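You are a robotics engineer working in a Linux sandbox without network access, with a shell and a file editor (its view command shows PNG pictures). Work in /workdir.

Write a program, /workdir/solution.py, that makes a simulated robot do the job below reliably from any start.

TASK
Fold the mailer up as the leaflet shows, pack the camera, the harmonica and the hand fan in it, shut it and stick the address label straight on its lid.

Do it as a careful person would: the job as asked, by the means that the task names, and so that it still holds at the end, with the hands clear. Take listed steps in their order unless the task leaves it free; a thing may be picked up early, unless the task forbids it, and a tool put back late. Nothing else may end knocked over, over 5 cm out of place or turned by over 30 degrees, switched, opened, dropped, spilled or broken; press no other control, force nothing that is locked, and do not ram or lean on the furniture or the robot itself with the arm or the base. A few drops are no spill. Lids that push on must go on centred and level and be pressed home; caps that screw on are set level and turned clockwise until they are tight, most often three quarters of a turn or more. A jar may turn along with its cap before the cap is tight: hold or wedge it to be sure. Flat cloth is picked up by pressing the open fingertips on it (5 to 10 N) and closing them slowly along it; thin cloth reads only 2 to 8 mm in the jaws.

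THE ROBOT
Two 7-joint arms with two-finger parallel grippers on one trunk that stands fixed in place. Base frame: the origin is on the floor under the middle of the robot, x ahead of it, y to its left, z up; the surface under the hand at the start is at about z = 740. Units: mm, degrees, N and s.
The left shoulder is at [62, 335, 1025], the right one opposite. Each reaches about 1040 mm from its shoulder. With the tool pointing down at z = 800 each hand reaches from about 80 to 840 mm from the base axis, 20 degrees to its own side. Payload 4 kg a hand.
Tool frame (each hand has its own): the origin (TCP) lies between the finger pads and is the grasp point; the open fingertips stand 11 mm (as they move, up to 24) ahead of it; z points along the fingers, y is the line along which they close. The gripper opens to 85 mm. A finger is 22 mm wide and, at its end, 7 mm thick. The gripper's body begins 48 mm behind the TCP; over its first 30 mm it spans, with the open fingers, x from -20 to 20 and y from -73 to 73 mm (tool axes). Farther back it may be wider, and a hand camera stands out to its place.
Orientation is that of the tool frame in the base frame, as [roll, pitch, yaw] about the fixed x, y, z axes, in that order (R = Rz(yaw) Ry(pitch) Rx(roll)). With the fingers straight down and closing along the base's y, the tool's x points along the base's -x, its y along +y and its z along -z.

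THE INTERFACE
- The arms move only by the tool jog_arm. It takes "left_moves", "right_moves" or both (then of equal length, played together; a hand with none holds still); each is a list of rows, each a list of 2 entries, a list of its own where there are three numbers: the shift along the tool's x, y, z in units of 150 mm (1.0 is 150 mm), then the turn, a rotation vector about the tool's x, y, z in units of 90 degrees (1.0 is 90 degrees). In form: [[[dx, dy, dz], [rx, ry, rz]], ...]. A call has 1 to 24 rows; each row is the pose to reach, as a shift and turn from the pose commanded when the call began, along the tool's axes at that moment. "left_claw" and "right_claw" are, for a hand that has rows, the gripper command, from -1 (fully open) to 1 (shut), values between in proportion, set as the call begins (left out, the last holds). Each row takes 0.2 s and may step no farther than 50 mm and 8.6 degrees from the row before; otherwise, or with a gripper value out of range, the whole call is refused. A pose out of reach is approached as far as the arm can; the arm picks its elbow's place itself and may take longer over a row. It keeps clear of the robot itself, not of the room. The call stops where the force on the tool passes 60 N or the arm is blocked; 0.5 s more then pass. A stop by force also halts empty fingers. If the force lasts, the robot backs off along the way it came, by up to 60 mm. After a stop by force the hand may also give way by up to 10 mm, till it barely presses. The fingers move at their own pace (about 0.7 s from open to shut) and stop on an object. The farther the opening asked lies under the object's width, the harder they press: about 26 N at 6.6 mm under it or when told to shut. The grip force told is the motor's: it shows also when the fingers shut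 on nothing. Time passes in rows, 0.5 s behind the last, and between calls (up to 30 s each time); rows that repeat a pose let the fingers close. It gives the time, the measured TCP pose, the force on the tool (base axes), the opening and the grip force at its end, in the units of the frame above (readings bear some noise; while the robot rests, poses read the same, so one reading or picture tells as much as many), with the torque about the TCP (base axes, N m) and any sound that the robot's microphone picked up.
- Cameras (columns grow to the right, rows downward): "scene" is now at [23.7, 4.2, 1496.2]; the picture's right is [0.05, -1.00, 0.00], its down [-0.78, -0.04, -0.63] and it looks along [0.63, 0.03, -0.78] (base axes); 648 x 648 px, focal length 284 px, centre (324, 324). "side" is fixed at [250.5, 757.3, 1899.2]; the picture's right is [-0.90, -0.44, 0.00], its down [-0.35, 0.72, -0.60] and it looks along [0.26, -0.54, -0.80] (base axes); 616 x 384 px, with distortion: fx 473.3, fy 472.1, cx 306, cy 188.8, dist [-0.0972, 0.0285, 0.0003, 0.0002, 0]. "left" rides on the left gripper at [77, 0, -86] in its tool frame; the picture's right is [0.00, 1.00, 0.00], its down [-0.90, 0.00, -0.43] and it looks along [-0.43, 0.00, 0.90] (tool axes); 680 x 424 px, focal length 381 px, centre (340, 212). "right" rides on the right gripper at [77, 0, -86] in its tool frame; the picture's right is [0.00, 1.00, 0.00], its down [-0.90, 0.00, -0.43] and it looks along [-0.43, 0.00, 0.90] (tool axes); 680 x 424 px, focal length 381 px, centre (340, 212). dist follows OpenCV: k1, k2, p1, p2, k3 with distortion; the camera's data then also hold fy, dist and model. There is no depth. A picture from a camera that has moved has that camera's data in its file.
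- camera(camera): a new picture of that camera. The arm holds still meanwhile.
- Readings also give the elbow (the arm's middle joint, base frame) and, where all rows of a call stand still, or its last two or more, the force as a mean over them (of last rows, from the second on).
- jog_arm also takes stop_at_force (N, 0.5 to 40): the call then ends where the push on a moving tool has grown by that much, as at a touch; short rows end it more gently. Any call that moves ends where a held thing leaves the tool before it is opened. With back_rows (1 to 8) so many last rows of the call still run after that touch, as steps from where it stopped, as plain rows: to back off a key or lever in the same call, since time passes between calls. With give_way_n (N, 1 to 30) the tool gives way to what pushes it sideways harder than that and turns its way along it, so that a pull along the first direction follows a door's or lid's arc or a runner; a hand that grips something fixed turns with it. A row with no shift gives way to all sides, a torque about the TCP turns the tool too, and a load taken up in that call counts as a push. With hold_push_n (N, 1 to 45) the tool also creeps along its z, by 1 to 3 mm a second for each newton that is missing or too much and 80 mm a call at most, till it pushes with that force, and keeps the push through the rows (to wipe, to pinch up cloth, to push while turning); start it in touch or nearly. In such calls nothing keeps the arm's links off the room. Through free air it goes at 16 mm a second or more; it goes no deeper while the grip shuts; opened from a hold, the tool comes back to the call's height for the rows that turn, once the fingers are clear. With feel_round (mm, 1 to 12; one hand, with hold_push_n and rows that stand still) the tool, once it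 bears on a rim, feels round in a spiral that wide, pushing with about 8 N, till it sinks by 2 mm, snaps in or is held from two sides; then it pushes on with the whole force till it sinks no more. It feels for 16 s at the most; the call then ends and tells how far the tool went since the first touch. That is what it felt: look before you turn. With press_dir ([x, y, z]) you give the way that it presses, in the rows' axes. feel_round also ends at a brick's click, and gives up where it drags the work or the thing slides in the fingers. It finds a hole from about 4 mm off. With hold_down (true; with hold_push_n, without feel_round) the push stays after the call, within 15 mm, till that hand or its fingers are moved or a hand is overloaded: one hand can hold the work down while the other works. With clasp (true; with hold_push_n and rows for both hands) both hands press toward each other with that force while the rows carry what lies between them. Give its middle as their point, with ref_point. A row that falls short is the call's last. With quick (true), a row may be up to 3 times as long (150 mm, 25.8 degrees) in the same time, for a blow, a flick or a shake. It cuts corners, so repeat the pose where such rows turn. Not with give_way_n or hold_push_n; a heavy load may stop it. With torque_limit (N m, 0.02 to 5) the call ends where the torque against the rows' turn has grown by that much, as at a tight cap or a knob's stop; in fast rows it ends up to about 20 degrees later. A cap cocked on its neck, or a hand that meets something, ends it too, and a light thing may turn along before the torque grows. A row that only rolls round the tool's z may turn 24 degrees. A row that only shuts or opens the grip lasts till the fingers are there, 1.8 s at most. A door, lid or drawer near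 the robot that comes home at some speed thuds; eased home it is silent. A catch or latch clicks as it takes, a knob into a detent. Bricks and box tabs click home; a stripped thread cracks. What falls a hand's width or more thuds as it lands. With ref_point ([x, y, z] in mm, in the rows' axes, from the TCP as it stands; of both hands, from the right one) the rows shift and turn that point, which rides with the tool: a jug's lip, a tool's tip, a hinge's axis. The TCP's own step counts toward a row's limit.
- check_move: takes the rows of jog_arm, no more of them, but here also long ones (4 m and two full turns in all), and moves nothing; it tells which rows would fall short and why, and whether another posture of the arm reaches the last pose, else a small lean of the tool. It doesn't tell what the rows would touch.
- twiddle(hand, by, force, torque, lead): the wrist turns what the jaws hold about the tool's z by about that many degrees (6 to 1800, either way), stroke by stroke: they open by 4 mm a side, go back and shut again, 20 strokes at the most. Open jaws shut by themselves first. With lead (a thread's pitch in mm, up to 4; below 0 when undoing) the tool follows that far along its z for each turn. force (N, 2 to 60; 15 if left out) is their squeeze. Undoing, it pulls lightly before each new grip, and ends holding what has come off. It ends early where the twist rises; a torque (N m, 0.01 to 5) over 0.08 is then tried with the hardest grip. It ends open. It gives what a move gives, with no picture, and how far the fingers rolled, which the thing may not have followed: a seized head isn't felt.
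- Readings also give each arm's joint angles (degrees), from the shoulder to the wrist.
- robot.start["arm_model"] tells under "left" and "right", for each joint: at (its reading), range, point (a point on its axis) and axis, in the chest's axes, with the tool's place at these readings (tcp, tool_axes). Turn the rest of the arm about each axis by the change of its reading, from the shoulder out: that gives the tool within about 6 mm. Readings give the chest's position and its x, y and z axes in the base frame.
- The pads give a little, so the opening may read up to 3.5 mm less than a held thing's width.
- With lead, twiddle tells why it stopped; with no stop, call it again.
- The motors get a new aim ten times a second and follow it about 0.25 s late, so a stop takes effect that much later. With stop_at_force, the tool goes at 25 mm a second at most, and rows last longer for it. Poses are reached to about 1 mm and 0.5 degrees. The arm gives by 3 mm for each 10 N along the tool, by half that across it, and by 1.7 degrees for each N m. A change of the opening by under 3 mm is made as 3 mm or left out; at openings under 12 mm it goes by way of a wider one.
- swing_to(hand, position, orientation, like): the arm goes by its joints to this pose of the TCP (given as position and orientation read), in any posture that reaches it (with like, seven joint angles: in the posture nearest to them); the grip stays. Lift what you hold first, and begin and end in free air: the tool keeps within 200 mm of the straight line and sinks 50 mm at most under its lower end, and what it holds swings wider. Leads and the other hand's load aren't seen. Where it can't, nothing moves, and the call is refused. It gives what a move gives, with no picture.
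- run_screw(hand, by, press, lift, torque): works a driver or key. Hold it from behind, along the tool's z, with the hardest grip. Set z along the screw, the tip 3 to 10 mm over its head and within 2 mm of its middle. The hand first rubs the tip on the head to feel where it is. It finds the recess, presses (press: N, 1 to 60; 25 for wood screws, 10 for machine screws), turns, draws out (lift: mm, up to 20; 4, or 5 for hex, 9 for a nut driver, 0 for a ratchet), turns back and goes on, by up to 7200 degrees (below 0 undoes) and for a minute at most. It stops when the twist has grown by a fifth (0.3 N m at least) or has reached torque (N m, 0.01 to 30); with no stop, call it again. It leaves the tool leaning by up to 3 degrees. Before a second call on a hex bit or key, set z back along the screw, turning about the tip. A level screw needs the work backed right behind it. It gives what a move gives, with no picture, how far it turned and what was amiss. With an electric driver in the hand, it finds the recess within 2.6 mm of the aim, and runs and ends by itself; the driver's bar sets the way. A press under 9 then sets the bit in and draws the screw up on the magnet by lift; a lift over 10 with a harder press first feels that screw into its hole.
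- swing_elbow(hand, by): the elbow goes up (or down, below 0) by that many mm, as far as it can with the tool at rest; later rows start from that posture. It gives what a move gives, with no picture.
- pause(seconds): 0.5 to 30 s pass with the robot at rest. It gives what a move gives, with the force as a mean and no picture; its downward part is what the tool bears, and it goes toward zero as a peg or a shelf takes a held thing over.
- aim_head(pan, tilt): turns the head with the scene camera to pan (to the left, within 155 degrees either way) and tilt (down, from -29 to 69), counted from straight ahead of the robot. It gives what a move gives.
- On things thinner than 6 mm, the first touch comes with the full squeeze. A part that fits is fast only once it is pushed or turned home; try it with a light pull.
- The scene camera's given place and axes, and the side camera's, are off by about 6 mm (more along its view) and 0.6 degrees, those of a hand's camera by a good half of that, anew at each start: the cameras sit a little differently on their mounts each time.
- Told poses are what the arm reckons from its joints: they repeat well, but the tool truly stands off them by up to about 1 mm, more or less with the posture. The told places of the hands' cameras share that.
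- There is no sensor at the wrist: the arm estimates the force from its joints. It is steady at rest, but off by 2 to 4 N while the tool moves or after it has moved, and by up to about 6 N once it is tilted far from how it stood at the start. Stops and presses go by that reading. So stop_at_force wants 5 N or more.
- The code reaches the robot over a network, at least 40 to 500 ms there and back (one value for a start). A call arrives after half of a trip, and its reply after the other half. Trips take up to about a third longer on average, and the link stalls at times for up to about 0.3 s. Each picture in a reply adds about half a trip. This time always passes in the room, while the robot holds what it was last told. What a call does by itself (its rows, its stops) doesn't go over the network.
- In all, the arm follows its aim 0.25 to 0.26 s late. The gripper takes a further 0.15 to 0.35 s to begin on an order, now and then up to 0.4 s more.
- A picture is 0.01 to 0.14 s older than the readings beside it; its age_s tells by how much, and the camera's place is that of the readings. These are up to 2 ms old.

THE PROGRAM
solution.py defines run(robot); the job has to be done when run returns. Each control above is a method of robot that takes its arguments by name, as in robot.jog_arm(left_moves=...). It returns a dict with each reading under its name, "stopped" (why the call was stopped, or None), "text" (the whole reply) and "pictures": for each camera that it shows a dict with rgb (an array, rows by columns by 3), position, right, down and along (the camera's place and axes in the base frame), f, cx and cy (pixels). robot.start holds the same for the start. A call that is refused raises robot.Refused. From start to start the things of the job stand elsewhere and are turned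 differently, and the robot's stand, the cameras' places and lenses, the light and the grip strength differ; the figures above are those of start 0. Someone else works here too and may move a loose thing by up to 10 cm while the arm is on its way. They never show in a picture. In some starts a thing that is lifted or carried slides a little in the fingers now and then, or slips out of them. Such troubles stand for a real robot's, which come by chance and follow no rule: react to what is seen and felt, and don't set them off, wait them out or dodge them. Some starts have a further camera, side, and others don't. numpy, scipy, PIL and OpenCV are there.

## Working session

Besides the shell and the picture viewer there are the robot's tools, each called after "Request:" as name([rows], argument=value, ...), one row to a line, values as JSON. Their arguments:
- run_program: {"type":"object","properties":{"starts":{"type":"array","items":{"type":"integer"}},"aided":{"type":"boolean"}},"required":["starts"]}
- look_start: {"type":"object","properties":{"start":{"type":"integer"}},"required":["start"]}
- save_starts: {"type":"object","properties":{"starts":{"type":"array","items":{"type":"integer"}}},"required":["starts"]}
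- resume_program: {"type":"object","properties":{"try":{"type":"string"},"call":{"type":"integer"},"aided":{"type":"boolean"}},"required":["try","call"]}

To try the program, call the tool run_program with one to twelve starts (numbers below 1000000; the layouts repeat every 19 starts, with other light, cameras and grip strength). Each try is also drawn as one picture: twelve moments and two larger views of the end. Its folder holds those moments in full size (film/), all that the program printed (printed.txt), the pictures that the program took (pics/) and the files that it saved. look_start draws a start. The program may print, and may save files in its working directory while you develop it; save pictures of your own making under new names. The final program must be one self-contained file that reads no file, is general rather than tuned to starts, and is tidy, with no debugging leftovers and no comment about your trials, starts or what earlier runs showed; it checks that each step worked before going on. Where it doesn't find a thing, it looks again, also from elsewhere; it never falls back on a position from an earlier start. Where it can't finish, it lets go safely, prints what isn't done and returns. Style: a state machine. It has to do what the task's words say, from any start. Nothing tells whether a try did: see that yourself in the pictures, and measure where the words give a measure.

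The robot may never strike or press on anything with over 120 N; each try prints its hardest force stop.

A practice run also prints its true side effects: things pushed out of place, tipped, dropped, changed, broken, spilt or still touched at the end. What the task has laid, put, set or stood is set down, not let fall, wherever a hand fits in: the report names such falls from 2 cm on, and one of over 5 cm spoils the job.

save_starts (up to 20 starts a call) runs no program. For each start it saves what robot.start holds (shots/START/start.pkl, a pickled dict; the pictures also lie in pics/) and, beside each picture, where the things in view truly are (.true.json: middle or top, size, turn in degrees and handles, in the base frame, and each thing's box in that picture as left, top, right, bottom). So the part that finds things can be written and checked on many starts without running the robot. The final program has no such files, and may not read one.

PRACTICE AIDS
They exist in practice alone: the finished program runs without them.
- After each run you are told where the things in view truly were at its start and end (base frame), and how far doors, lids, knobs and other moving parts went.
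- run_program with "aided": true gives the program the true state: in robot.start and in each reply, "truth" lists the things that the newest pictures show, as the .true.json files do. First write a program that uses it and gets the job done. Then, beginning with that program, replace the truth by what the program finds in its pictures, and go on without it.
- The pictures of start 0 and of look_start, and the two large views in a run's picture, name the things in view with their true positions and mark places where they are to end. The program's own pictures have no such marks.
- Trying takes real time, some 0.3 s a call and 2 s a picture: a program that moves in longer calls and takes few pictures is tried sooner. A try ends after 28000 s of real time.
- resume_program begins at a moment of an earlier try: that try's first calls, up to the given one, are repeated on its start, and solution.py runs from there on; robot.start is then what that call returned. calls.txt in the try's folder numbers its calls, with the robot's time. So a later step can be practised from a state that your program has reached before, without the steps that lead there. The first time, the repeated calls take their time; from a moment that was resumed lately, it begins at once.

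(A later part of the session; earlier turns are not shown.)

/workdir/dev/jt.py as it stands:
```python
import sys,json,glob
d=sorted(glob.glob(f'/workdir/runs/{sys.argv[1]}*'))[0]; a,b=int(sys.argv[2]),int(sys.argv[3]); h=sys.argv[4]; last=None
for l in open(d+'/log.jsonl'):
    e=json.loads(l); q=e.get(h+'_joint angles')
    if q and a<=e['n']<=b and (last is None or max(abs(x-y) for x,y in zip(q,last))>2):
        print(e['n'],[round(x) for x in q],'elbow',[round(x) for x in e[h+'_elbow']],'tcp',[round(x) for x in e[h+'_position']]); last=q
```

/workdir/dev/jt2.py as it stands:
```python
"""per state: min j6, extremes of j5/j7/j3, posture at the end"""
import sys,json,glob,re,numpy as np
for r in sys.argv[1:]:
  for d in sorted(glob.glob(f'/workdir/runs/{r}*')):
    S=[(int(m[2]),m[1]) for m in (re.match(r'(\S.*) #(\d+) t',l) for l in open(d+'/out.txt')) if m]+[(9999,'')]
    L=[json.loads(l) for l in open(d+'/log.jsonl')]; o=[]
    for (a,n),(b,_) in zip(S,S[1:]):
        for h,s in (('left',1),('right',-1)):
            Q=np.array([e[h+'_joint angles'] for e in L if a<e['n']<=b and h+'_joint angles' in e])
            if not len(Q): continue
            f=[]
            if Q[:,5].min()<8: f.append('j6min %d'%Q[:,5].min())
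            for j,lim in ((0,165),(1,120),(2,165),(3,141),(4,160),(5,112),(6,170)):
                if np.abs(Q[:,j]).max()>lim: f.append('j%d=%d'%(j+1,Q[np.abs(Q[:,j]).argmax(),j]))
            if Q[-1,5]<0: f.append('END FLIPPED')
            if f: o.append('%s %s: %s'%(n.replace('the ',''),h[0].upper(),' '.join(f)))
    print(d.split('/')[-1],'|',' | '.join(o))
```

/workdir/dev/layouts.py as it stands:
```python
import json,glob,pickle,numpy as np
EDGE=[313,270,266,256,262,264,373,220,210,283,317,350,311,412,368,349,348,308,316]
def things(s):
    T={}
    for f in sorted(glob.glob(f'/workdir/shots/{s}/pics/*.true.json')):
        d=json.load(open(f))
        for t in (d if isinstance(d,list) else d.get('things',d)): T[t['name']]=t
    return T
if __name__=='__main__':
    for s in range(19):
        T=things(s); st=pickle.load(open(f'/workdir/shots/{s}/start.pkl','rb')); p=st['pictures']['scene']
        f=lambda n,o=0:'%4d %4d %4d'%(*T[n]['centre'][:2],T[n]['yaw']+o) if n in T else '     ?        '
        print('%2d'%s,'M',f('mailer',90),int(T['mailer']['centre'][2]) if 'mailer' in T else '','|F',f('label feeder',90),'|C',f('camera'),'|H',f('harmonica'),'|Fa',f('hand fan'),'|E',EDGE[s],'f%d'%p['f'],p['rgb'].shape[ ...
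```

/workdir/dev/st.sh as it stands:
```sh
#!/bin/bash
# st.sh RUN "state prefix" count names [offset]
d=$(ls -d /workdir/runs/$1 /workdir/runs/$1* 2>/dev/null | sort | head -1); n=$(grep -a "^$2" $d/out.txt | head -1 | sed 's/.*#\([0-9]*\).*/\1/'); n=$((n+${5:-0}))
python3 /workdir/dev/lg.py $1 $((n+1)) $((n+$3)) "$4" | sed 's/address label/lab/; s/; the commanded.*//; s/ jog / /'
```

```bash
cd /workdir; cat runs/085_start7/out.txt | cut -c1-150; python3 dev/jt.py 085_start7 0 50 left; echo; python3 dev/jt.py 085_start7 0 50 right; cat dev/lg.py
```

```text
find the things #0 t0
make room #15 t28
raise the front wall #15 t28
  TROUBLE #34 a hand could not reach its pose
raise the front wall #47 t83
  TROUBLE #50 the front wall is not in the fingers
raise the front wall #63 t104
  TROUBLE #66 the front wall is not in the fingers
raise the front wall #77 t120
  TROUBLE #80 the front wall is not in the fingers
Stopped because the front wall is not in the fingers. Not done: raise the front wall, raise the back wall, set the front wall upright, fold the right 
1 [-12, 32, -51, 78, 24, 82, 142] elbow [270, 383, 1386] tcp [510, 186, 1034]
2 [-54, 19, -46, 86, 14, 81, 162] elbow [132, 441, 1424] tcp [440, 470, 1064]
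4 [-36, 12, -29, 99, -29, 54, 33] elbow [123, 384, 1437] tcp [534, 271, 1080]
7 [-66, 25, -68, 96, -12, 75, 173] elbow [120, 491, 1409] tcp [422, 275, 1080]
16 [-14, 33, -32, 124, 28, 26, 111] elbow [276, 390, 1381] tcp [416, 238, 810]
21 [-7, 38, -23, 125, 34, 18, 106] elbow [314, 365, 1358] tcp [416, 239, 764]
22 [-6, 38, -25, 124, 32, 20, 106] elbow [313, 365, 1359] tcp [420, 232, 770]
23 [-15, 34, -34, 124, 28, 22, 110] elbow [282, 396, 1376] tcp [427, 220, 808]
24 [-19, 34, -34, 127, 30, 18, 112] elbow [277, 412, 1376] tcp [415, 240, 801]
26 [1, 37, -27, 112, 27, 38, 104] elbow [311, 332, 1362] tcp [444, 191, 806]
36 [-3, 30, -33, 107, 21, 49, 109] elbow [266, 347, 1391] tcp [445, 189, 876]
38 [-6, 23, -36, 100, 16, 62, 114] elbow [221, 354, 1413] tcp [446, 189, 958]
39 [-24, 21, -47, 103, 11, 59, 128] elbow [189, 395, 1420] tcp [442, 215, 975]
40 [-42, 21, -59, 104, 7, 58, 142] elbow [163, 434, 1419] tcp [438, 242, 991]
41 [-58, 26, -71, 104, 6, 61, 152] elbow [148, 486, 1406] tcp [435, 268, 1008]
42 [-65, 23, -76, 95, 3, 74, 155] elbow [116, 477, 1415] tcp [431, 292, 1074]
44 [-70, 28, -79, 95, 3, 74, 160] elbow [117, 516, 1398] tcp [429, 307, 1070]
45 [-74, 35, -85, 96, 6, 74, 163] elbow [117, 562, 1372] tcp [427, 320, 1066]
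46 [-75, 43, -88, 95, 9, 76, 165] elbow [120, 608, 1335] tcp [425, 334, 1062]
47 [-76, 51, -92, 94, 12, 78, 166] elbow [126, 645, 1296] tcp [423, 347, 1059]
48 [-12, 40, -45, 106, 36, 50, 99] elbow [317, 393, 1352] tcp [466, 203, 843]
49 [-10, 43, -42, 108, 40, 45, 96] elbow [338, 386, 1336] tcp [465, 203, 806]

1 [-60, 22, -57, 86, 18, 82, 157] elbow [129, -465, 1417] tcp [440, -471, 1064]
4 [-25, 12, -38, 100, -20, 44, 10] elbow [136, -372, 1437] tcp [534, -150, 1080]
7 [-56, 31, -85, 99, -1, 62, 146] elbow [170, -512, 1388] tcp [423, -154, 1080]
10 [-43, 22, -67, 93, 20, 79, 133] elbow [163, -438, 1419] tcp [435, -292, 1050]
12 [-14, 48, -52, 46, 36, 98, 139] elbow [357, -411, 1312] tcp [644, -292, 1049]
14 [-64, -17, -53, 113, -14, 78, 175] elbow [-3, -217, 1425] tcp [295, -291, 1050]
16 [-124, -63, -123, 101, -102, 82, 43] elbow [256, -6, 1208] tcp [482, 81, 798]
19 [-125, -67, -125, 101, -106, 81, 47] elbow [270, -1, 1182] tcp [483, 81, 763]
29 [-125, -61, -121, 105, -99, 84, 47] elbow [263, -19, 1223] tcp [478, 46, 812]
30 [-130, -52, -115, 107, -88, 90, 48] elbow [265, -61, 1276] tcp [477, -21, 885]
31 [-176, -14, -175, 106, -45, 68, 175] elbow [160, -304, 1433] tcp [431, -102, 1038]
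37 [-170, -11, -161, 98, -43, 82, 175] elbow [139, -299, 1437] tcp [431, -148, 1098]
38 [-175, -11, -168, 98, -41, 80, 175] elbow [137, -306, 1438] tcp [431, -145, 1095]
43 [-176, -10, -162, 90, -40, 92, 175] elbow [131, -308, 1439] tcp [431, -185, 1150]
46 [-175, -9, -163, 91, -40, 90, 176] elbow [128, -306, 1440] tcp [430, -176, 1144]
"""python3 dev/lg.py run from to : log in the mailer's frame"""
import sys,json,glob,pickle
MOCK=1
for f in ('a_base','b_arms'): exec(open(f'/workdir/src/{f}.py').read())
exec(open('/workdir/dev/hooks.py').read())
d=sorted(glob.glob(f'/workdir/runs/{sys.argv[1]}*'))[0]; a,b=int(sys.argv[2]),int(sys.argv[3]); want=sys.argv[4].split(',') if len(sys.argv)>4 else None
m=None; prev={}; R_={}
for l in open(d+'/log.jsonl'):
    e=json.loads(l)
    if e['control']=='look': m={(k if isinstance(k,str) else tuple(k)):v for k,v in e['after']}; continue
    if m is None and e['n']>=a:
        m=[c['job']['mailer'] for c in (pickle.load(open(f,'rb')) for f in sorted(glob.glob(d+'/ck_*.pkl'))) if c['calls']<e['n']][-1]
    o=[]; R_.update(e); e={**R_,'truth':e.get('truth',[])}
    if 'left_position' not in e or 'right_position' not in e: continue
    for s,h in HAND.items():
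        p=np.array(e[h+'_position']); R=Rotation.from_euler('xyz',e[h+'_orientation'],degrees=True).as_matrix(); w=e[h+'_grip_width']; f=np.array(e[h+'_contact_force'])
        if m and (h not in prev or np.abs(prev[h]-np.r_[p,w,f]).max()>1.5):
            B=Frame.of(m); o.append('%s(%.0f %.0f %.0f) w%.1f f(%.0f %.0f %.0f)'%(h[0].upper(),*B.local(p+R[:,2]*tip_reach(min(w,85))),w,*(f@B.axes)))
        prev[h]=np.r_[p,w,f]
    if not a<=e['n']<=b or e['control']=='camera': continue
    T={t['name']:t for t in e.get('truth',[])}
    if 'mailer' in T and m: o.append('M(%.0f %.0f %.0f %.0f)'%(*Frame.of(m).local(T['mailer']['centre']),wrap(T['mailer']['yaw']+90-m['yaw'])))
    o+=['%s=%.0f'%(short(KEY[n]),t['now']) for n,t in T.items() if n in KEY and (not want or short(KEY[n]) in want)]
    o+=['%s(%.0f %.0f %.0f %.0f)'%(n,*Frame.of(m).local(t['centre']),wrap(t['yaw']-m['yaw'])) for n,t in T.items() if want and n in want and n not in KEY]
    print(e['n'],e['control'][:3],*o,*e['heard'],e['stopped'] or '',*e['short'])
    if e['n']>=b: break
```

```bash
cd /workdir; cat runs/085_start23/out.txt | cut -c1-150; dev/st.sh 085_start23 "fold the right ears" 22 "" | cut -c1-330; n=$(grep -a "^fold the right ears" runs/085_start23/out.txt | head -1 | sed 's/.*#\([0-9]*\).*/\1/'); python3 dev/jt.py 085_start23 0 $((n+22)) right
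```

```text
find the things #0 t0
make room #12 t40
raise the front wall #34 t81
  #56 [414 -151 -15.1] err -0 1 -0
raise the back wall #57 t140
  #63 [414 -151 -15.5] err 0 2 -1 front=63
  #77 [424 -153 -14.8] err -2 4 0 front=90(62) back=20(16) lid=-0(4) Rwing=-0(20)
  #84 [425 -150 -11.8] err -3 4 0 back=42(39) Rwing=-0(8)
  #93 [426 -150 -11.7] err 0 1 -1 front=62 back=73 Rwing=4(8)
set the front wall upright #93 t221
  #97 [425 -149 -11.7] err -1 2 -1 front=63 back=73 Rwing=4(8)
  #109 [425 -151 -11.7] err 0 1 -1 back=73 LfE=-42 RfE=-42 Rwing=6
fold the right ears in #109 t266
  TROUBLE #121 a hand could not reach its pose
fold the right ears in #136 t323
  TROUBLE #148 a hand could not reach its pose
fold the right ears in #163 t377
  TROUBLE #175 a hand could not reach its pose
fold the right ears in #190 t430
  TROUBLE #202 a hand could not reach its pose
Stopped because a hand could not reach its pose. Not done: fold the right ears in, fold the left ears in, raise the left wall, raise the right wall, l
110 L(-62 56 80) w40.0 f(-1 1 0) M(-0 -1 1 1) 
111 L(-63 56 43) w40.0 f(-1 1 0) M(-0 -1 1 1) 
112 L(-63 56 42) w2.9 f(-1 1 0) M(-0 -1 2 -0) 
113 L(-64 56 42) w2.9 f(-0 1 0) M(-0 -1 2 -0) 
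114 R(106 -181 52) w0.0 f(2 1 3) M(-0 -1 2 -0) 
115 R(105 -144 26) w0.0 f(-0 1 2) M(-0 -1 2 -0) 
116 R(52 -137 45) w0.0 f(-0 2 3) M(-0 -1 2 -0) 
117 R(65 -157 40) w0.0 f(0 2 2) M(-0 -1 2 -0) 
118 R(-108 -112 69) w0.0 f(-0 0 2) M(-0 -1 2 -0)  right hand out of reach, approached as far as the arm can: row 9 (row 9: joint 3, 4 at its end (1 is at the shoulder); short by 29.0 mm and 0.0 degrees)
119 R(-108 -112 66) w0.0 f(-2 0 2) M(-0 -1 2 -0)  right hand out of reach, approached as far as the arm can: row 1 (row 1: joint 3, 4 at its end (1 is at the shoulder); short by 27.0 mm and 0.0 degrees)
120 R(-107 -111 63) w0.0 f(-2 -1 1) M(-0 -1 2 -0)  right hand out of reach, approached as far as the arm can: row 1 (row 1: joint 3, 4 at its end (1 is at the shoulder); short by 24.0 mm and 1.0 degrees)
121 R(-106 -111 61) w0.0 f(-0 1 2) M(-0 -1 2 -0)  right hand out of reach, approached as far as the arm can: row 1 (row 1: joint 3, 4 at its end (1 is at the shoulder); short by 22.0 mm and 1.0 degrees)
122 L(-64 56 43) w32.8 f(-0 1 0) M(-0 -1 1 -0) 
123 L(-64 74 111) w32.8 f(-1 0 -1) M(-0 -1 1 -0) 
124 R(-105 -129 129) w0.0 f(-0 1 1) M(-0 -1 1 -0) 
125 L(-68 206 300) w0.0 f(-1 1 -1) R(18 -217 299) w0.0 f(-1 1 1) M(-0 -1 1 -0) 
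126 R(70 -297 299) w0.0 f(-1 2 -0) M(-0 -1 1 -0)  right hand out of reach, approached as far as the arm can: row 7 (row 7: joint 3, 5 at its end (1 is at the shoulder); short by 14.0 mm and 7.0 degrees)
127 M(-0 -1 1 -0)  right hand out of reach, approached as far as the arm can: row 1 (row 1: joint 3, 5 at its end (1 is at the shoulder); short by 14.0 mm and 7.0 degrees)
128 M(-0 -1 1 -0)  right hand out of reach, approached as far as the arm can: row 1 (row 1: joint 3, 5 at its end (1 is at the shoulder); short by 14.0 mm and 7.0 degrees)
129 M(-0 -1 1 -0)  right hand out of reach, approached as far as the arm can: row 1 (row 1: joint 3, 5 at its end (1 is at the shoulder); short by 14.0 mm and 7.0 degrees)
130 L(-77 250 353) w0.0 f(-0 -0 -1) M(-0 -1 1 -0) 
131 R(71 -304 369) w0.0 f(1 1 0) M(-0 -1 1 -0) 
1 [-68, 35, -84, 86, 35, 90, 140] elbow [138, -554, 1373] tcp [440, -470, 1064]
5 [-45, 28, -50, 84, -8, 55, 17] elbow [191, -473, 1398] tcp [611, -301, 1081]
8 [-59, 54, -96, 81, 24, 83, 142] elbow [225, -626, 1275] tcp [500, -305, 1081]
11 [-48, 32, -86, 93, 32, 84, 120] elbow [197, -499, 1385] tcp [434, -292, 1051]
13 [-38, 40, -57, 102, 38, 60, 78] elbow [264, -499, 1352] tcp [491, -343, 889]
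15 [-37, 48, -50, 104, 47, 52, 76] elbow [302, -525, 1309] tcp [504, -376, 808]
17 [-35, 52, -46, 105, 51, 46, 73] elbow [324, -524, 1289] tcp [504, -376, 767]
19 [-49, 54, -50, 90, 47, 58, 96] elbow [277, -592, 1273] tcp [536, -515, 802]
20 [-48, 56, -48, 91, 49, 56, 95] elbow [284, -594, 1263] tcp [536, -515, 781]
23 [-50, 49, -53, 87, 41, 65, 100] elbow [254, -576, 1305] tcp [536, -515, 868]
24 [-31, 53, -54, 74, 43, 74, 99] elbow [341, -510, 1281] tcp [618, -387, 887]
26 [-31, 61, -50, 72, 46, 67, 101] elbow [368, -526, 1234] tcp [638, -416, 807]
28 [-31, 64, -49, 74, 49, 64, 99] elbow [379, -531, 1212] tcp [638, -417, 767]
30 [-30, 67, -49, 57, 47, 73, 110] elbow [388, -530, 1196] tcp [684, -464, 801]
31 [-30, 68, -49, 58, 47, 71, 110] elbow [392, -531, 1187] tcp [684, -464, 782]
34 [-29, 62, -50, 53, 43, 80, 113] elbow [378, -517, 1226] tcp [684, -464, 866]
35 [-26, 47, -53, 110, 51, 43, 83] elbow [330, -468, 1317] tcp [491, -241, 810]
41 [-22, 50, -47, 112, 57, 37, 78] elbow [356, -456, 1296] tcp [491, -241, 765]
42 [-21, 51, -48, 110, 55, 40, 79] elbow [359, -453, 1295] tcp [496, -236, 769]
43 [-25, 47, -53, 110, 53, 38, 82] elbow [333, -468, 1314] tcp [506, -225, 808]
44 [-29, 46, -52, 115, 55, 34, 82] elbow [320, -480, 1320] tcp [489, -242, 802]
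46 [-14, 52, -51, 96, 48, 56, 84] elbow [379, -417, 1285] tcp [527, -200, 805]
53 [4, 32, -34, 127, 35, 31, 10] elbow [279, -321, 1384] tcp [342, -168, 808]
57 [62, 27, 12, 143, 87, 15, -63] elbow [155, -162, 1398] tcp [319, -162, 803]
59 [48, 14, -13, 140, 51, 32, -31] elbow [130, -260, 1434] tcp [294, -155, 867]
60 [92, -48, 88, 98, 8, 81, 176] elbow [81, -637, 1312] tcp [389, -383, 1058]
69 [108, -88, 124, 84, -6, 62, 120] elbow [201, -726, 1048] tcp [545, -400, 796]
70 [113, -91, 123, 89, -7, 50, 120] elbow [241, -710, 1024] tcp [566, -321, 773]
78 [116, -89, 123, 84, -8, 57, 116] elbow [261, -700, 1036] tcp [574, -320, 792]
85 [128, -49, 131, 116, 0, 48, 87] elbow [265, -569, 1305] tcp [385, -259, 842]
87 [118, -84, 126, 68, -6, 84, 107] elbow [269, -693, 1071] tcp [541, -402, 835]
90 [97, -61, 74, 97, 22, 86, 157] elbow [114, -693, 1231] tcp [400, -382, 1058]
94 [134, -58, 124, 130, 55, 6, 125] elbow [314, -576, 1253] tcp [448, -171, 799]
95 [138, -60, 134, 130, 58, -2, 125] elbow [341, -557, 1241] tcp [448, -171, 763]
103 [136, -59, 130, 130, 57, 1, 124] elbow [329, -565, 1248] tcp [447, -174, 776]
104 [124, -59, 117, 131, 52, 13, 130] elbow [274, -618, 1246] tcp [437, -205, 814]
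106 [97, -62, 72, 97, 23, 86, 156] elbow [116, -696, 1224] tcp [400, -380, 1059]
114 [102, -95, 94, 100, 44, 63, 161] elbow [156, -738, 992] tcp [489, -369, 805]
115 [105, -97, 97, 103, 48, 57, 158] elbow [178, -731, 978] tcp [496, -333, 780]
116 [126, -56, 157, 113, 140, -49, 60] elbow [279, -598, 1265] tcp [446, -314, 799]
117 [126, -57, 158, 109, 143, -52, 58] elbow [279, -605, 1256] tcp [454, -337, 794]
118 [172, -16, 175, 145, 141, -22, 29] elbow [179, -329, 1429] tcp [296, -244, 833]
121 [171, -18, 174, 145, 139, -20, 31] elbow [194, -334, 1424] tcp [298, -244, 824]
124 [159, -4, 167, 139, 157, -38, 15] elbow [96, -324, 1444] tcp [295, -262, 892]
125 [118, -20, 150, 96, 156, -88, 37] elbow [143, -447, 1421] tcp [399, -382, 1058]
126 [149, -13, 175, 89, 175, -80, 5] elbow [149, -363, 1435] tcp [433, -458, 1063]
131 [148, -12, 175, 77, 175, -93, 5] elbow [145, -362, 1436] tcp [432, -466, 1133]
```

```bash
cd /workdir; python3 dev/jt2.py 083 085; cat dev/kin.py; cat dev/mock.py; cat dev/dry_all.py; cat v/spots.json
```

```text
083_start1 | find things L: j7=175 | raise back wall L: j6min -9 | set front wall upright L: j6min -13 | set front wall upright R: j6min 5 | fold left ears in L: j6min 7 | raise right wall L: j6min -8 | lock left wall L: j6min 7 j7=175 | lock right wall L: j6min -24 j4=141 END FLIPPED | pack camera R: j7=170 | fold right wing R: j6min -34 | fold left wing L: j6min -32 | fold tuck flap R: j6min -1
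083_start13 | raise back wall L: j6min 0 | lock left wall L: j7=175 | lock right wall L: j6min 3 | fold left wing L: j6min -28 | shut lid R: j6=116 | peel label L: j7=175 | lay label on L: j6min -13
083_start3 | find things L: j7=173 | raise back wall L: j6min -6 | set front wall upright L: j6min -20 | set front wall upright R: j6min -1 j4=143 j7=170 | fold right ears in R: j7=170 | fold left ears in L: j6min 7 | raise left wall L: j6min 7 | raise right wall L: j6min -28 END FLIPPED | lock left wall L: j6min -79 j5=169 j7=175 | lock right wall L: j6min -33 j4=142 END FLIPPED | fold right wing R: j6min -37 | fold left wing L: j6min -30 | fold tuck flap R: j6min -2
083_start4 | find things L: j7=175 | make room L: j7=170 | raise front wall L: j7=175 | raise front wall R: j4=143 | raise back wall L: j6min 7 j7=175 | raise back wall R: j4=143 j7=175 | set front wall upright R: j1=176 j4=143 j7=-175 | set front wall upright R: j4=143 j7=175 | fold right ears in R: j4=144 j7=175 | fold right wing R: j6min -41 | fold left wing L: j6min -29 | peel label L: j7=171
083_start5 | find things L: j7=175 | make room L: j7=175 | raise front wall L: j7=175 | raise back wall L: j6min -5 | set front wall upright L: j6min -2 | raise right wall L: j6min 0 | lock left wall L: j7=175 | lock right wall L: j6min -11 END FLIPPED | fold right wing R: j6min -38 | fold left wing L: j6min -31 | fold tuck flap R: j6min -1 | peel label L: j7=175 | lay label on L: j6min -14
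083_start6 | find things L: j7=175 | raise back wall L: j6min -2 | set front wall upright L: j6min 1 | set front wall upright R: j6min 7 | raise right wall L: j6min 6 | lock left wall L: j7=175 | lock right wall L: j6min -2 END FLIPPED | press walls home L: j6min 7 | fold right wing R: j6min -34 | fold left wing L: j6min -31 | fold tuck flap R: j6min -1 | peel label L: j7=175
085_start12 | find things L: j7=175 | raise back wall L: j6min 4 | set front wall upright L: j6min 2 | set front wall upright R: j6min 1 j4=141 | raise right wall L: j6min 4 | lock left wall L: j7=175 | lock right wall L: j6min -10 END FLIPPED | fold right wing R: j6min -35 | fold left wing L: j6min -30 | fold tuck flap R: j6min 0 | peel label L: j2=121
085_start14 | find things L: j7=175 | raise back wall L: j6min -3 | set front wall upright L: j6min 0 | set front wall upright R: j6min 7 | raise right wall L: j6min 4 | lock left wall L: j7=175 | lock right wall L: j6min -2 END FLIPPED | fold right wing R: j6min -34 | fold left wing L: j6min -30 | fold tuck flap R: j6min -1 | peel label L: j7=176 | lay label on L: j6min -7
085_start15 | find things L: j7=174 | raise back wall L: j6min 3 | set front wall upright L: j6min -1 | set front wall upright R: j6min 0 | raise right wall L: j6min 0 | lock left wall L: j7=175 | lock right wall L: j6min -12 END FLIPPED | fold right wing R: j6min -35 | fold left wing L: j6min -33 | fold tuck flap R: j6min 0 | peel label L: j2=121
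085_start17 | find things R: j7=173 | raise front wall R: j1=-176 j3=-170 j7=175 | raise front wall R: j1=-175 j6=117 j7=176 | raise front wall R: j1=-175 j6=117 j7=175 | raise front wall R: j1=-176 j6=117 j7=175
085_start2 | find things L: j7=170 | raise front wall R: j6min 0 | raise back wall L: j6min -17 | set front wall upright L: j6min -10 | raise right wall L: j6min -4 | lock left wall L: j7=174 | lock right wall L: j6min -23 j4=143 END FLIPPED | lock right wall R: j7=174 | press walls home R: j7=174 | fold right wing R: j6min -34 | fold left wing L: j6min -30 | fold tuck flap R: j6min -2 | peel label L: j7=175
085_start23 | find things L: j7=175 | raise front wall L: j7=175 | raise front wall R: j4=143 | raise back wall L: j6min 7 j7=175 | raise back wall R: j4=143 j7=175 | set front wall upright R: j6min -2 | fold right ears in R: j6min -92 j1=171 j3=175 j4=145 j5=175 END FLIPPED | fold right ears in R: j6min -93 j1=171 j3=175 j4=145 j5=175 END FLIPPED | fold right ears in R: j6min -93 j1=171 j3=175 j4=145 j5=175 END FLIPPED | fold right ears in R: j6min -93 j1=171 j3=175 j4=145 j5=175 END FLIPPED
085_start7 | find things L: j7=173 | find things R: j7=175 | raise front wall R: j1=-176 j3=-175 j7=175 | raise front wall R: j1=-176 j6=112 j7=176 | raise front wall R: j1=-176 j6=117 j7=175 | raise front wall R: j1=-176 j6=117 j7=175
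085_start9 | find things L: j7=174 | make room L: j7=174 | raise front wall L: j6min 3 | raise front wall R: j6min 2 | raise back wall L: j6min -7 | set front wall upright L: j6min -5 | set front wall upright R: j6min 7 | raise right wall L: j6min -1 | lock left wall L: j7=175 | lock right wall L: j6min -14 END FLIPPED | fold right wing R: j6min -34 | fold left wing L: j6min -31 | fold tuck flap R: j6min 0 | peel label L: j7=172
import pickle,numpy as np,math
from scipy.spatial.transform import Rotation as Rot
AM=pickle.load(open('/workdir/shots/0/start.pkl','rb'))['arm_model']
def rod(a,t):
    K=np.array([[0,-a[2],a[1]],[a[2],0,-a[0]],[-a[1],a[0],0]]); return np.eye(3)+math.sin(t)*K+(1-math.cos(t))*K@K
class Arm:
    def __init__(s,h):
        m=AM[h]; s.h=h; s.at=np.radians(m['at']); s.lo,s.hi=np.radians(m['range']).T
        s.pt=np.array(m['point'])+[0,0,1025]; s.ax=np.array(m['axis']); s.ax/=np.linalg.norm(s.ax,axis=1)[:,None]
        s.tcp=np.array(m['tcp'])+[0,0,1025]; s.R0=np.array(m['tool_axes']).T
    def fk(s,q):
        R=np.eye(3); t=np.zeros(3); P=[];A=[]
        for i in range(7):
            P.append(R@s.pt[i]+t); A.append(R@s.ax[i])
            Ri=rod(s.ax[i],q[i]-s.at[i]); t=t+R@(s.pt[i]-Ri@s.pt[i]); R=R@Ri
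        return R@s.tcp+t,R@s.R0,np.array(P),np.array(A)
    def ik(s,p,R,q,it=60):
        q=q.copy()
        for _ in range(it):
            x,Rx,P,A=s.fk(q)
            e=np.r_[(p-x)/300,Rot.from_matrix(R@Rx.T).as_rotvec()]
            J=np.vstack([np.cross(A,x-P).T/300,A.T])
            m=np.radians(20); g=np.maximum(0,s.lo+m-q)-np.maximum(0,q-s.hi+m)
            if np.linalg.norm(e)<1e-3 and _>3: break
            Jp=J.T@np.linalg.inv(J@J.T+1e-3*np.eye(6))
            dq=Jp@e+(np.eye(7)-Jp@J)@g*0.3
            dq*=min(1,0.2/np.abs(dq).max()); q=np.clip(q+dq,s.lo,s.hi)
        return q,np.linalg.norm(e)*300
if __name__=='__main__':
    a=Arm('right'); x,R,P,A=a.fk(np.radians([39.8, 48.2, 52.1, 117.8, -57.4, 44.3, -123.6])); print(x,P[3])
    print(np.linalg.norm(P[3]-P[1]),np.linalg.norm(P[5]-P[3]),np.linalg.norm(x-P[5]))
"""Dry run: echoes poses, reports reach / clearance problems."""
import sys,pickle,numpy as np,math
sys.path.insert(0,'/workdir/dev')
from kin import Arm
from scipy.spatial.transform import Rotation as Rot
from scipy.spatial import cKDTree
def reach(w): return math.sqrt(57.5**2-(w/2-5.7)**2)-33
def cloud(W):
    t=reach(W); P=[]
    for z,hw,hx in [(t,W/2+7.3,11),(t-9,W/2+7.3,11),(t-18,W/2+7.3,11),(t-34,W/2+20,13),(t-50,W/2+32-W/12,14),(-48,50+W*.27,20),(-64,62+W*.13,20),(-78,58+W*.17,20)]:
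        P+=[(x,y,z) for x in (-hx,hx) for y in ([-hw,hw,-W/2,W/2] if z>-20 else np.linspace(-hw,hw,7))]
    for z in range(-50,-320,-20):
        r=37 if z>-140 else 46
        P+=[(r*math.cos(a),r*math.sin(a),z) for a in np.arange(0,6.28,.52)]
    P+=[(x,y,z) for x in (55,78,100) for y in (-21,21) for z in (-115,-80)]
    P+=[(85,y,z) for y in (-45,0,45) for z in (-150,-175,-200)]
    return np.array(P)
class Mock:
    class Refused(Exception): pass
    def __init__(s,start=18,quiet=False):
        s.start=pickle.load(open(f'/workdir/shots/{start}/start.pkl','rb')); s.t=0; s.arm={h:Arm(h) for h in ('left','right')}
        s.p={h:np.array(s.start[h+'_position']) for h in s.arm}; s.R={h:Rot.from_euler('xyz',s.start[h+'_orientation'],degrees=True).as_matrix() for h in s.arm}
        s.q={h:np.radians(s.start[h+'_joint angles']) for h in s.arm}; s.W={h:85 for h in s.arm}; s.log=[]; s.quiet=quiet; s.obst=[]
    def reply(s):
        r={'t':s.t,'stopped':None,'text':'','pictures':{c:None for c in ('scene','left','right','side')},'truth':[]}
        for h in s.arm:
            r.update({h+'_position':s.p[h],h+'_orientation':Rot.from_matrix(s.R[h]).as_euler('xyz',degrees=True),h+'_contact_force':[0,0,0],h+'_moment':[0,0,0],h+'_grip_width':s.W[h],h+'_gripper_force':0,h+'_joint angles':np.degrees(s.q[h])})
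        return r
    def camera(s,camera): return s.reply()
    def pause(s,seconds): s.t+=seconds; return s.reply()
    def aim_head(s,**k): return s.reply()
    def swing_to(s,hand,position,orientation,like=None):
        s.p[hand]=np.array(position); s.R[hand]=Rot.from_euler('xyz',orientation,degrees=True).as_matrix()
        s.q[hand]=s.arm[hand].ik(s.p[hand],s.R[hand],np.radians(like),200)[0]; return s.reply()
    def jog_arm(s,**k):
        base={h:(s.p[h].copy(),s.R[h].copy()) for h in s.arm}; bad={}
        def flag(key,val,worse=max): bad[key]=round(worse(val,bad.get(key,val)))
        for h in s.arm:
            if h+'_claw' in k: s.W[h]=(1-k[h+'_claw'])*42.5
        n=len(k.get('left_moves') or k['right_moves']); assert n<=24
        for i in range(n):
            for h in s.arm:
                if h+'_moves' not in k: continue
                d,r=k[h+'_moves'][i]; p=base[h][0]+base[h][1]@np.array(d)*150; R=base[h][1]@Rot.from_rotvec(np.array(r)*90,degrees=True).as_matrix()
                assert np.linalg.norm(p-s.p[h])<50.01 and Rot.from_matrix(R.T@s.R[h]).magnitude()<np.radians(8.61)
                s.p[h],s.R[h]=p,R
                w=p-309.5*R[:,2]; sp=np.linalg.norm(w-[62,335 if h=='left' else -335,1025])
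                if sp<262: flag(h+' near',sp,min)
                if sp>712: flag(h+' far',sp)
                if w[0]<175 and abs(w[1])<400 and w[2]<1150: flag(h+' chest x',w[0],min)
                s.q[h],e=s.arm[h].ik(p,R,s.q[h],25)
                if e>3: flag(h+' ik '+str(np.where(np.minimum(s.q[h]-s.arm[h].lo,s.arm[h].hi-s.q[h])<.01)[0]+1),e)
                if abs(s.q[h][5])<np.radians(8): flag(h+' wrist straight',abs(np.degrees(s.q[h][5])),min)
            C={h:s.p[h]+cloud(s.W[h])@s.R[h].T for h in s.arm}
            d=cKDTree(C['left']).query(C['right'])[0].min()
            if d<22: flag('hands',d,min)
            for h in s.arm:
                if h+'_moves' not in k: continue
                z=C[h][24:,2].min()-740
                if z<8: flag(h+' body low',z,min)
                for name,f in s.obst:
                    c=f(C[h])
                    if c<8: flag(h+' '+name,c,min)
        s.t+=n*.2+.5
        if bad:
            s.log.append(bad)
            if not s.quiet: print('   !!',bad)
        return s.reply()
if __name__=='__main__':
    ns={'MOCK':1}; src=open('/workdir/solution.py').read()
    src+='''
def tr(a,tag='',joints=False): print(tag,end='; ')
_tb=[None]
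def true_box(a): return BOX
def locate(a): return BOX
'''
    exec(src,ns); ns['BOX']=ns['Frame'](*map(float,sys.argv[1].split(',')))
    m=Mock(); a=ns['Arms'](m); ns['home'](a); m.start=m.reply(); ns['run'](m); print('t',m.t)
exec(open('/workdir/dev/dry.py').read().split("if __name__")[0])
import json
S=json.load(open('/workdir/v/spots.json'))
for s in sys.argv[1:]:
    p=S[s]; out,low,t=dry(int(s),(p['x'],p['y']),yaw=p['yaw']); print(s,list(p.values()))
    for d in out.values():
        for k in list(d):
            if (k=='hands' and d[k]>=18) or ('body low' in k and d[k]>=0) or ('near (' in k and d[k]>=3): del d[k]
    show(out)
{"0": {"x": 438.0, "y": -20.0, "yaw": 0.0}, "1": {"x": 396.0, "y": -30.0, "yaw": 0.0}, "2": {"x": 402.0, "y": -10.0, "yaw": 0.0}, "3": {"x": 390.0, "y": -50.0, "yaw": 5.0}, "4": {"x": 420.0, "y": -120.0, "yaw": -10.0}, "5": {"x": 450.0, "y": 0.0, "yaw": 0.0}, "6": {"x": 456.0, "y": -40.0, "yaw": 0.0}, "7": {"x": 444.0, "y": 0.0, "yaw": 0.0}, "8": {"x": 396.0, "y": -40.0, "yaw": 0.0}, "9": {"x": 444.0, "y": -20.0, "yaw": 0.0}, "10": {"x": 456.0, "y": 0.0, "yaw": 0.0}, "11": {"x": 456.0, "y": 60.0, "yaw": 0.0}, "12": {"x": 444.0, "y": -90.0, "yaw": -5.0}, "13": {"x": 492.0, "y": 0.0, "yaw": 0.0}, "14": {"x": 450.0, "y": -20.0, "yaw": 0.0}, "15": {"x": 450.0, "y": -70.0, "yaw": 0.0}, "16": {"x": 456.0, "y": 0.0, "yaw": 0.0}, "17": {"x": 456.0, "y": 0.0, "yaw": 0.0}, "18": {"x": 456.0, "y": 0.0, "yaw": 0.0}}
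```

```bash
cd /workdir; cat dev/ed.py; cat dev/dry.py; cat dev/hooks.py dev/hooks2.py; cat dev/t_plan.py
```

```text
def sub(f,a,b,n=1):
    s=open(f).read(); assert s.count(a)>=1,(f,a); assert n==0 or s.count(a)==n,(f,a,s.count(a)); open(f,'w').write(s.replace(a,b))
def between(f,a,b,new):
    s=open(f).read(); i=s.index(a); j=s.index(b,i); open(f,'w').write(s[:i]+new+s[j:])
A,B,C,D,J=['/workdir/src/%s.py'%n for n in ('a_base','b_arms','c_eyes','d_poses','e_job')]
"""python3 dev/dry.py layout [x,y] : dry run of the whole job with stub eyes"""
import sys,os
sys.path.insert(0,'/workdir/dev')
import mock; from mock import Mock,cloud
from layouts import things,EDGE
MOCK=1
for f in ('a_base','b_arms','c_eyes','d_poses','e_job'): exec(open(f'/workdir/src/{f}.py').read())
src=open('/workdir/dev/clear.py').read(); exec(src[src.index('def grid'):src.index('GR=')]); exec(src[src.index('def sdf'):src.index('def clearance')])
GR={k:grid(cv2.convexHull(np.array([(u,s*v) for u,v in o for s in ((1,) if k in PAIRED else (1,-1))],'f4'))[:,0],6) for k,o in OUTLINES.items() if k!='top'}
def panels(m):
    return {(k,s):Frame.of(m,s).place(folded(k,g,{n:m[(n,s) if n in PAIRED else n] for n in CREASES})) for k,g in GR.items() for s in (HAND if k in PAIRED else [1])}
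def dry(layout,spot=None,only=None,check=True,start=None,yaw=0,quiet=False):
    T=things(layout); m=Mock(layout,quiet=True); m.start['text']=''; job=Job(m); out={}; low=[]
    P=lambda n,o=0:{'x':T[n]['centre'][0],'y':T[n]['centre'][1],'yaw':T[n]['yaw']+o}
    blank={**dict.fromkeys(FOLDS,0.0),**P('mailer',90)}; label=P('address label',90)
    e=job.eyes; e.view=lambda c:None; job.table_view=lambda s:None; e.find_blank=lambda v:dict(blank); e.calibrate=lambda v,b:(b,1); e.find_label=lambda v:label
    e.follow=lambda v,b,w:(b,1); e.find_item=lambda v,n,x=None:{**P(n),**ITEMS[n][0]}; e.likeness=lambda *a:1; e.fit=lambda v,k,s,t,sp:(t,1); e.bare_table=lambda *a:map_points(0)[...,0]>EDGE[layout]
    globals()['choose_spot']=lambda *a:{'x':spot[0],'y':spot[1],'yaw':yaw}
    if start: blank.update(start)
    job.has=lambda n:True; job.arms.opening=lambda s:(ITEMS[state[9:]][0]['width'] if state.startswith('pack') else 3) if m.W[HAND[s]]<1 else m.W[HAND[s]]
    def flag(k,v,worse=min):
        d=out.setdefault(state,{}); d[k]=worse(v,d.get(k,v))
    travel=job.arms.travel
    def checked(goals,height,grips=None,**k):
        if job.mailer and check:
            Q=panels(job.mailer)
            for s,g in goals.items():
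                way=job.arms.steps(s,job.arms.route(s,g,height),12,4); W=(grips or {}).get(s,m.W[HAND[s]])
                for i,(p,R) in enumerate(way):
                    if min(np.linalg.norm(p-way[0][0]),np.linalg.norm(p-g[0]))<15: continue
                    for key,q in Q.items():
                        d=sdf((q-p)@R,W).min()
                        if d<8: flag(f'{HAND[s]} near {key}',round(d))
        travel(goals,height,grips,**k)
    job.arms.travel=checked
    F=Frame.of(label)
    def feeder(C):
        if job.mailer and job.mailer['x']==spot[0] and job.mailer['y']==spot[1]: low.append(np.c_[Frame.of(job.mailer).local(C[C[:,2]<TABLE+79]),np.full((C[:,2]<TABLE+79).sum(),list(STATES).index(state))])
        if 'label' in state: return 99
        d=np.abs(F.local(C)-[38,0,0])-[59,60,75]; return (np.linalg.norm(np.maximum(d,0),axis=1)+np.minimum(d.max(1),0)).min()
    m.obst=[('feeder',feeder)]
    for state,(action,args,_) in STATES.items():
        n=len(m.log)
        try: action(job,*args)
        except Trouble as t: flag('TROUBLE '+str(t),0)
        for b in m.log[n:]:
            for k,v in b.items(): flag(k,v,max if 'far' in k or 'ik' in k else min)
        if state==only: break
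    return out,np.vstack(low) if low else None,m.t
def show(out,skip=('wrist straight',)):
    for s,d in out.items():
        d={k:v for k,v in d.items() if not any(x in k for x in skip)}
        if d: print('  ',s,':',', '.join(f'{k} {v}' for k,v in d.items()))
if __name__=='__main__':
    out,low,t=dry(int(sys.argv[1]),(sp:=tuple(map(float,sys.argv[2].split(',')))),yaw=sp[2]); show(out,()); print('t',t)
    for i in np.unique(low[:,3]):
        L=low[(low[:,3]==i)&(low[:,1]>130)]
        if len(L): print(list(STATES)[int(i)],cv2.approxPolyDP(cv2.convexHull(L[:,:2].astype('f4')),8,True)[:,0].round().astype(int).tolist())

# ---- development hooks
import json,pickle
MOCK='MOCK' in globals()
LOG=None if MOCK else open('log.jsonl','w')
SH={'mailer ':'','left ':'L','right ':'R','front ':'f','back ':'b','inner wall':'in','outer wall':'out','wall top':'top','lid wing':'wing','tuck flap':'tuck'}
KEY={'mailer front wall':'front','mailer back wall':'back','mailer lid':'lid','mailer tuck flap':'flap'}
for _s,_n in HAND.items():
    for _k,_v in {'front ear':'front_ear','back ear':'back_ear','lid wing':'wing','outer wall':'outer','wall top':'top','inner wall':'inner'}.items(): KEY[f'mailer {_n} {_k}']=(_v,_s)
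TRUE={}; CALLS=[0]
_call=Arms.call
def _logged(self,control,**k):
    r=_call(self,control,**k); CALLS[0]+=1
    if control!='camera': TRUE.clear()
    TRUE.update({t['name']:t for t in r.get('truth',[])})
    if LOG:
        LOG.write(json.dumps({'n':CALLS[0],'control':control,'camera':k.get('camera'),**{a:b for a,b in r.items() if a not in('pictures','arm_model','text')},'heard':re.findall(r"heard:.*",r['text']),'short':re.findall(r".*short by.*",r['text']),
            'pos':r['pictures'][k['camera']]['position'] if control=='camera' else None},default=lambda o:o.tolist())+'\n'); LOG.flush()
    return r
Arms.call=_logged
def short(k): return k if isinstance(k,str) else 'RL'[k[1]>0]+k[0].replace('_ear','E').replace('front','f').replace('back','b')
def compare(m):
    o=[]
    if 'mailer' in TRUE:
        t=TRUE['mailer']; o.append('err %.0f %.0f %.0f'%(m['x']-t['centre'][0],m['y']-t['centre'][1],wrap(m['yaw']-t['yaw']-90)))
    for k in FOLDS:
        t=[TRUE[n]['now'] for n in KEY if KEY[n]==k and n in TRUE]
        if t and abs(t[0]-m[k])>3: o.append('%s=%.0f(%.0f)'%(short(k),m[k],t[0]))
        elif abs(m[k])>4 and abs(m[k]-90)>4: o.append('%s=%.0f'%(short(k),m[k]))
    return '[%.0f %.0f %.1f] '%(m['x'],m['y'],m['yaw'])+' '.join(o)


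# ---- development hooks on the job
import base64,zlib,traceback,time
RESUME=globals().get('RESUME'); STOP=globals().get('STOP')
_look=Job.look
def _seen(self,expected=None,hands=None):
    before=dict(self.mailer); _look(self,expected,hands)
    if LOG: LOG.write(json.dumps({'n':CALLS[0],'control':'look','before':[[k,v] for k,v in before.items()],'expected':[[k,v] for k,v in (expected or {}).items()],'after':[[k,v] for k,v in self.mailer.items()]})+'\n')
    print('  #%d'%CALLS[0],compare(self.mailer))
Job.look=_seen
def _snapshot(job):
    return dict(job={k:v for k,v in vars(job).items() if k not in('arms','eyes')},mounts=job.eyes.mounts,aim=job.arms.aim,calls=CALLS[0])
def _wrapped(state,action):
    def f(job,*a):
        print('%s #%d t%.0f'%(state,CALLS[0],job.arms.reading['t']))
        pickle.dump({**_snapshot(job),'state':state},open('ck_%04d.pkl'%CALLS[0],'wb'))
        if state==STOP: raise SystemExit
        try: return action(job,*a)
        except Trouble as t: print('  TROUBLE #%d'%CALLS[0],t); FAILS.append('%s: %s'%(state,str(t)[:70])); raise
    return f
FAILS=[]
for _k,_v in list(STATES.items()): STATES[_k]=(_wrapped(_k,_v[0]),*_v[1:])
_init=Job.__init__
def _resumed(self,robot):
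    _init(self,robot)
    if RESUME:
        d=pickle.loads(zlib.decompress(base64.b64decode(RESUME)))
        vars(self).update(d['job']); self.eyes.mounts=d['mounts']; self.arms.aim=d['aim']; CALLS[0]=d['calls']
        for k in list(STATES):
            if k==d['state']: break
            STATES[k]=STATES.pop(k)
Job.__init__=_resumed
_run=run
def run(robot):
    import builtins,io
    out=open('out.txt','w'); p=builtins.print; last=[]
    def quiet(*a,**k): p(*a,**k,file=out); out.flush(); last.append(' '.join(map(str,a)))
    globals()['print']=quiet
    try: _run(robot)
    except SystemExit: pass
    except Exception: quiet(traceback.format_exc()[-700:])
    p('\n'.join(l[:130] if l.startswith('Stopped') else l for l in last[-2:])[-800:]); p('FAILS',FAILS)
exec(open('/workdir/dev/dry.py').read().split("if __name__")[0])
import time,json
from PIL import Image
FOOT=[850,800,770,800,800,785,935,777,730,777,800,833,840,950,907,893,890,835,840]
ims=[]; S={}
for s in range(19):
    T=things(s); P=lambda n,o=0:{'x':T[n]['centre'][0],'y':T[n]['centre'][1],'yaw':T[n]['yaw']+o}
    blank={**dict.fromkeys(FOLDS,0.0),**P('mailer',90)}; label=P('address label',90)
    X=map_points(0); bare=(X[...,0]>EDGE[s])&(X[...,0]<FOOT[s])
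    parts=[item_shape({**P(n),**ITEMS[n][0]})[0] for n in ITEMS]+[Frame.of(label).place(cuboid(118,120,0,0)+[38,0,0])]
    parts=[np.vstack([p,p+(p-[20,0,740])*h/750*[1,1,0]]) for p,h in zip(parts,(20,20,20,80))]
    bare&=cover(MAP_SIZE,[map_cells(p) for p in parts[3:]])==0; items={n:{**P(n),**ITEMS[n][0]} for n in ITEMS}
    t=time.time(); spot=choose_spot(bare,blank,label,items); S[s]=spot
    print(s,list(spot.values()),'feeder %.0f'%room_by_feeder(label,Frame.of(spot).place(along_outline(LOW_HAND))),[(n,free_place(bare,blank,spot,items,n).tolist()) for n in in_the_way(items,blank,spot)],end=' | ')
    im=np.dstack([bare*120]*3).astype('u1')
    im[...,0]+=(cover(MAP_SIZE,[map_cells(p) for p in mailer_shape({**blank,**spot})])*130).astype('u1')
    im[...,2]+=(cover(MAP_SIZE,[map_cells(p) for p in mailer_shape(blank)])*90).astype('u1')
    im[...,1]+=(cover(MAP_SIZE,[map_cells(Frame.of(spot).place(along_outline(LOW_HAND)))])*90).astype('u1')
    im=np.ascontiguousarray(im[::-1,::-1][40:230,50:345]); cv2.putText(im,str(s),(5,20),0,.7,(255,255,0),2); ims.append(im)
ims.append(ims[0]*0); Image.fromarray(np.vstack([np.hstack(ims[i:i+4]) for i in range(0,20,4)])).save('/workdir/v/a.png'); json.dump(S,open('/workdir/v/spots.json','w')); print(time.time()-t)
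```

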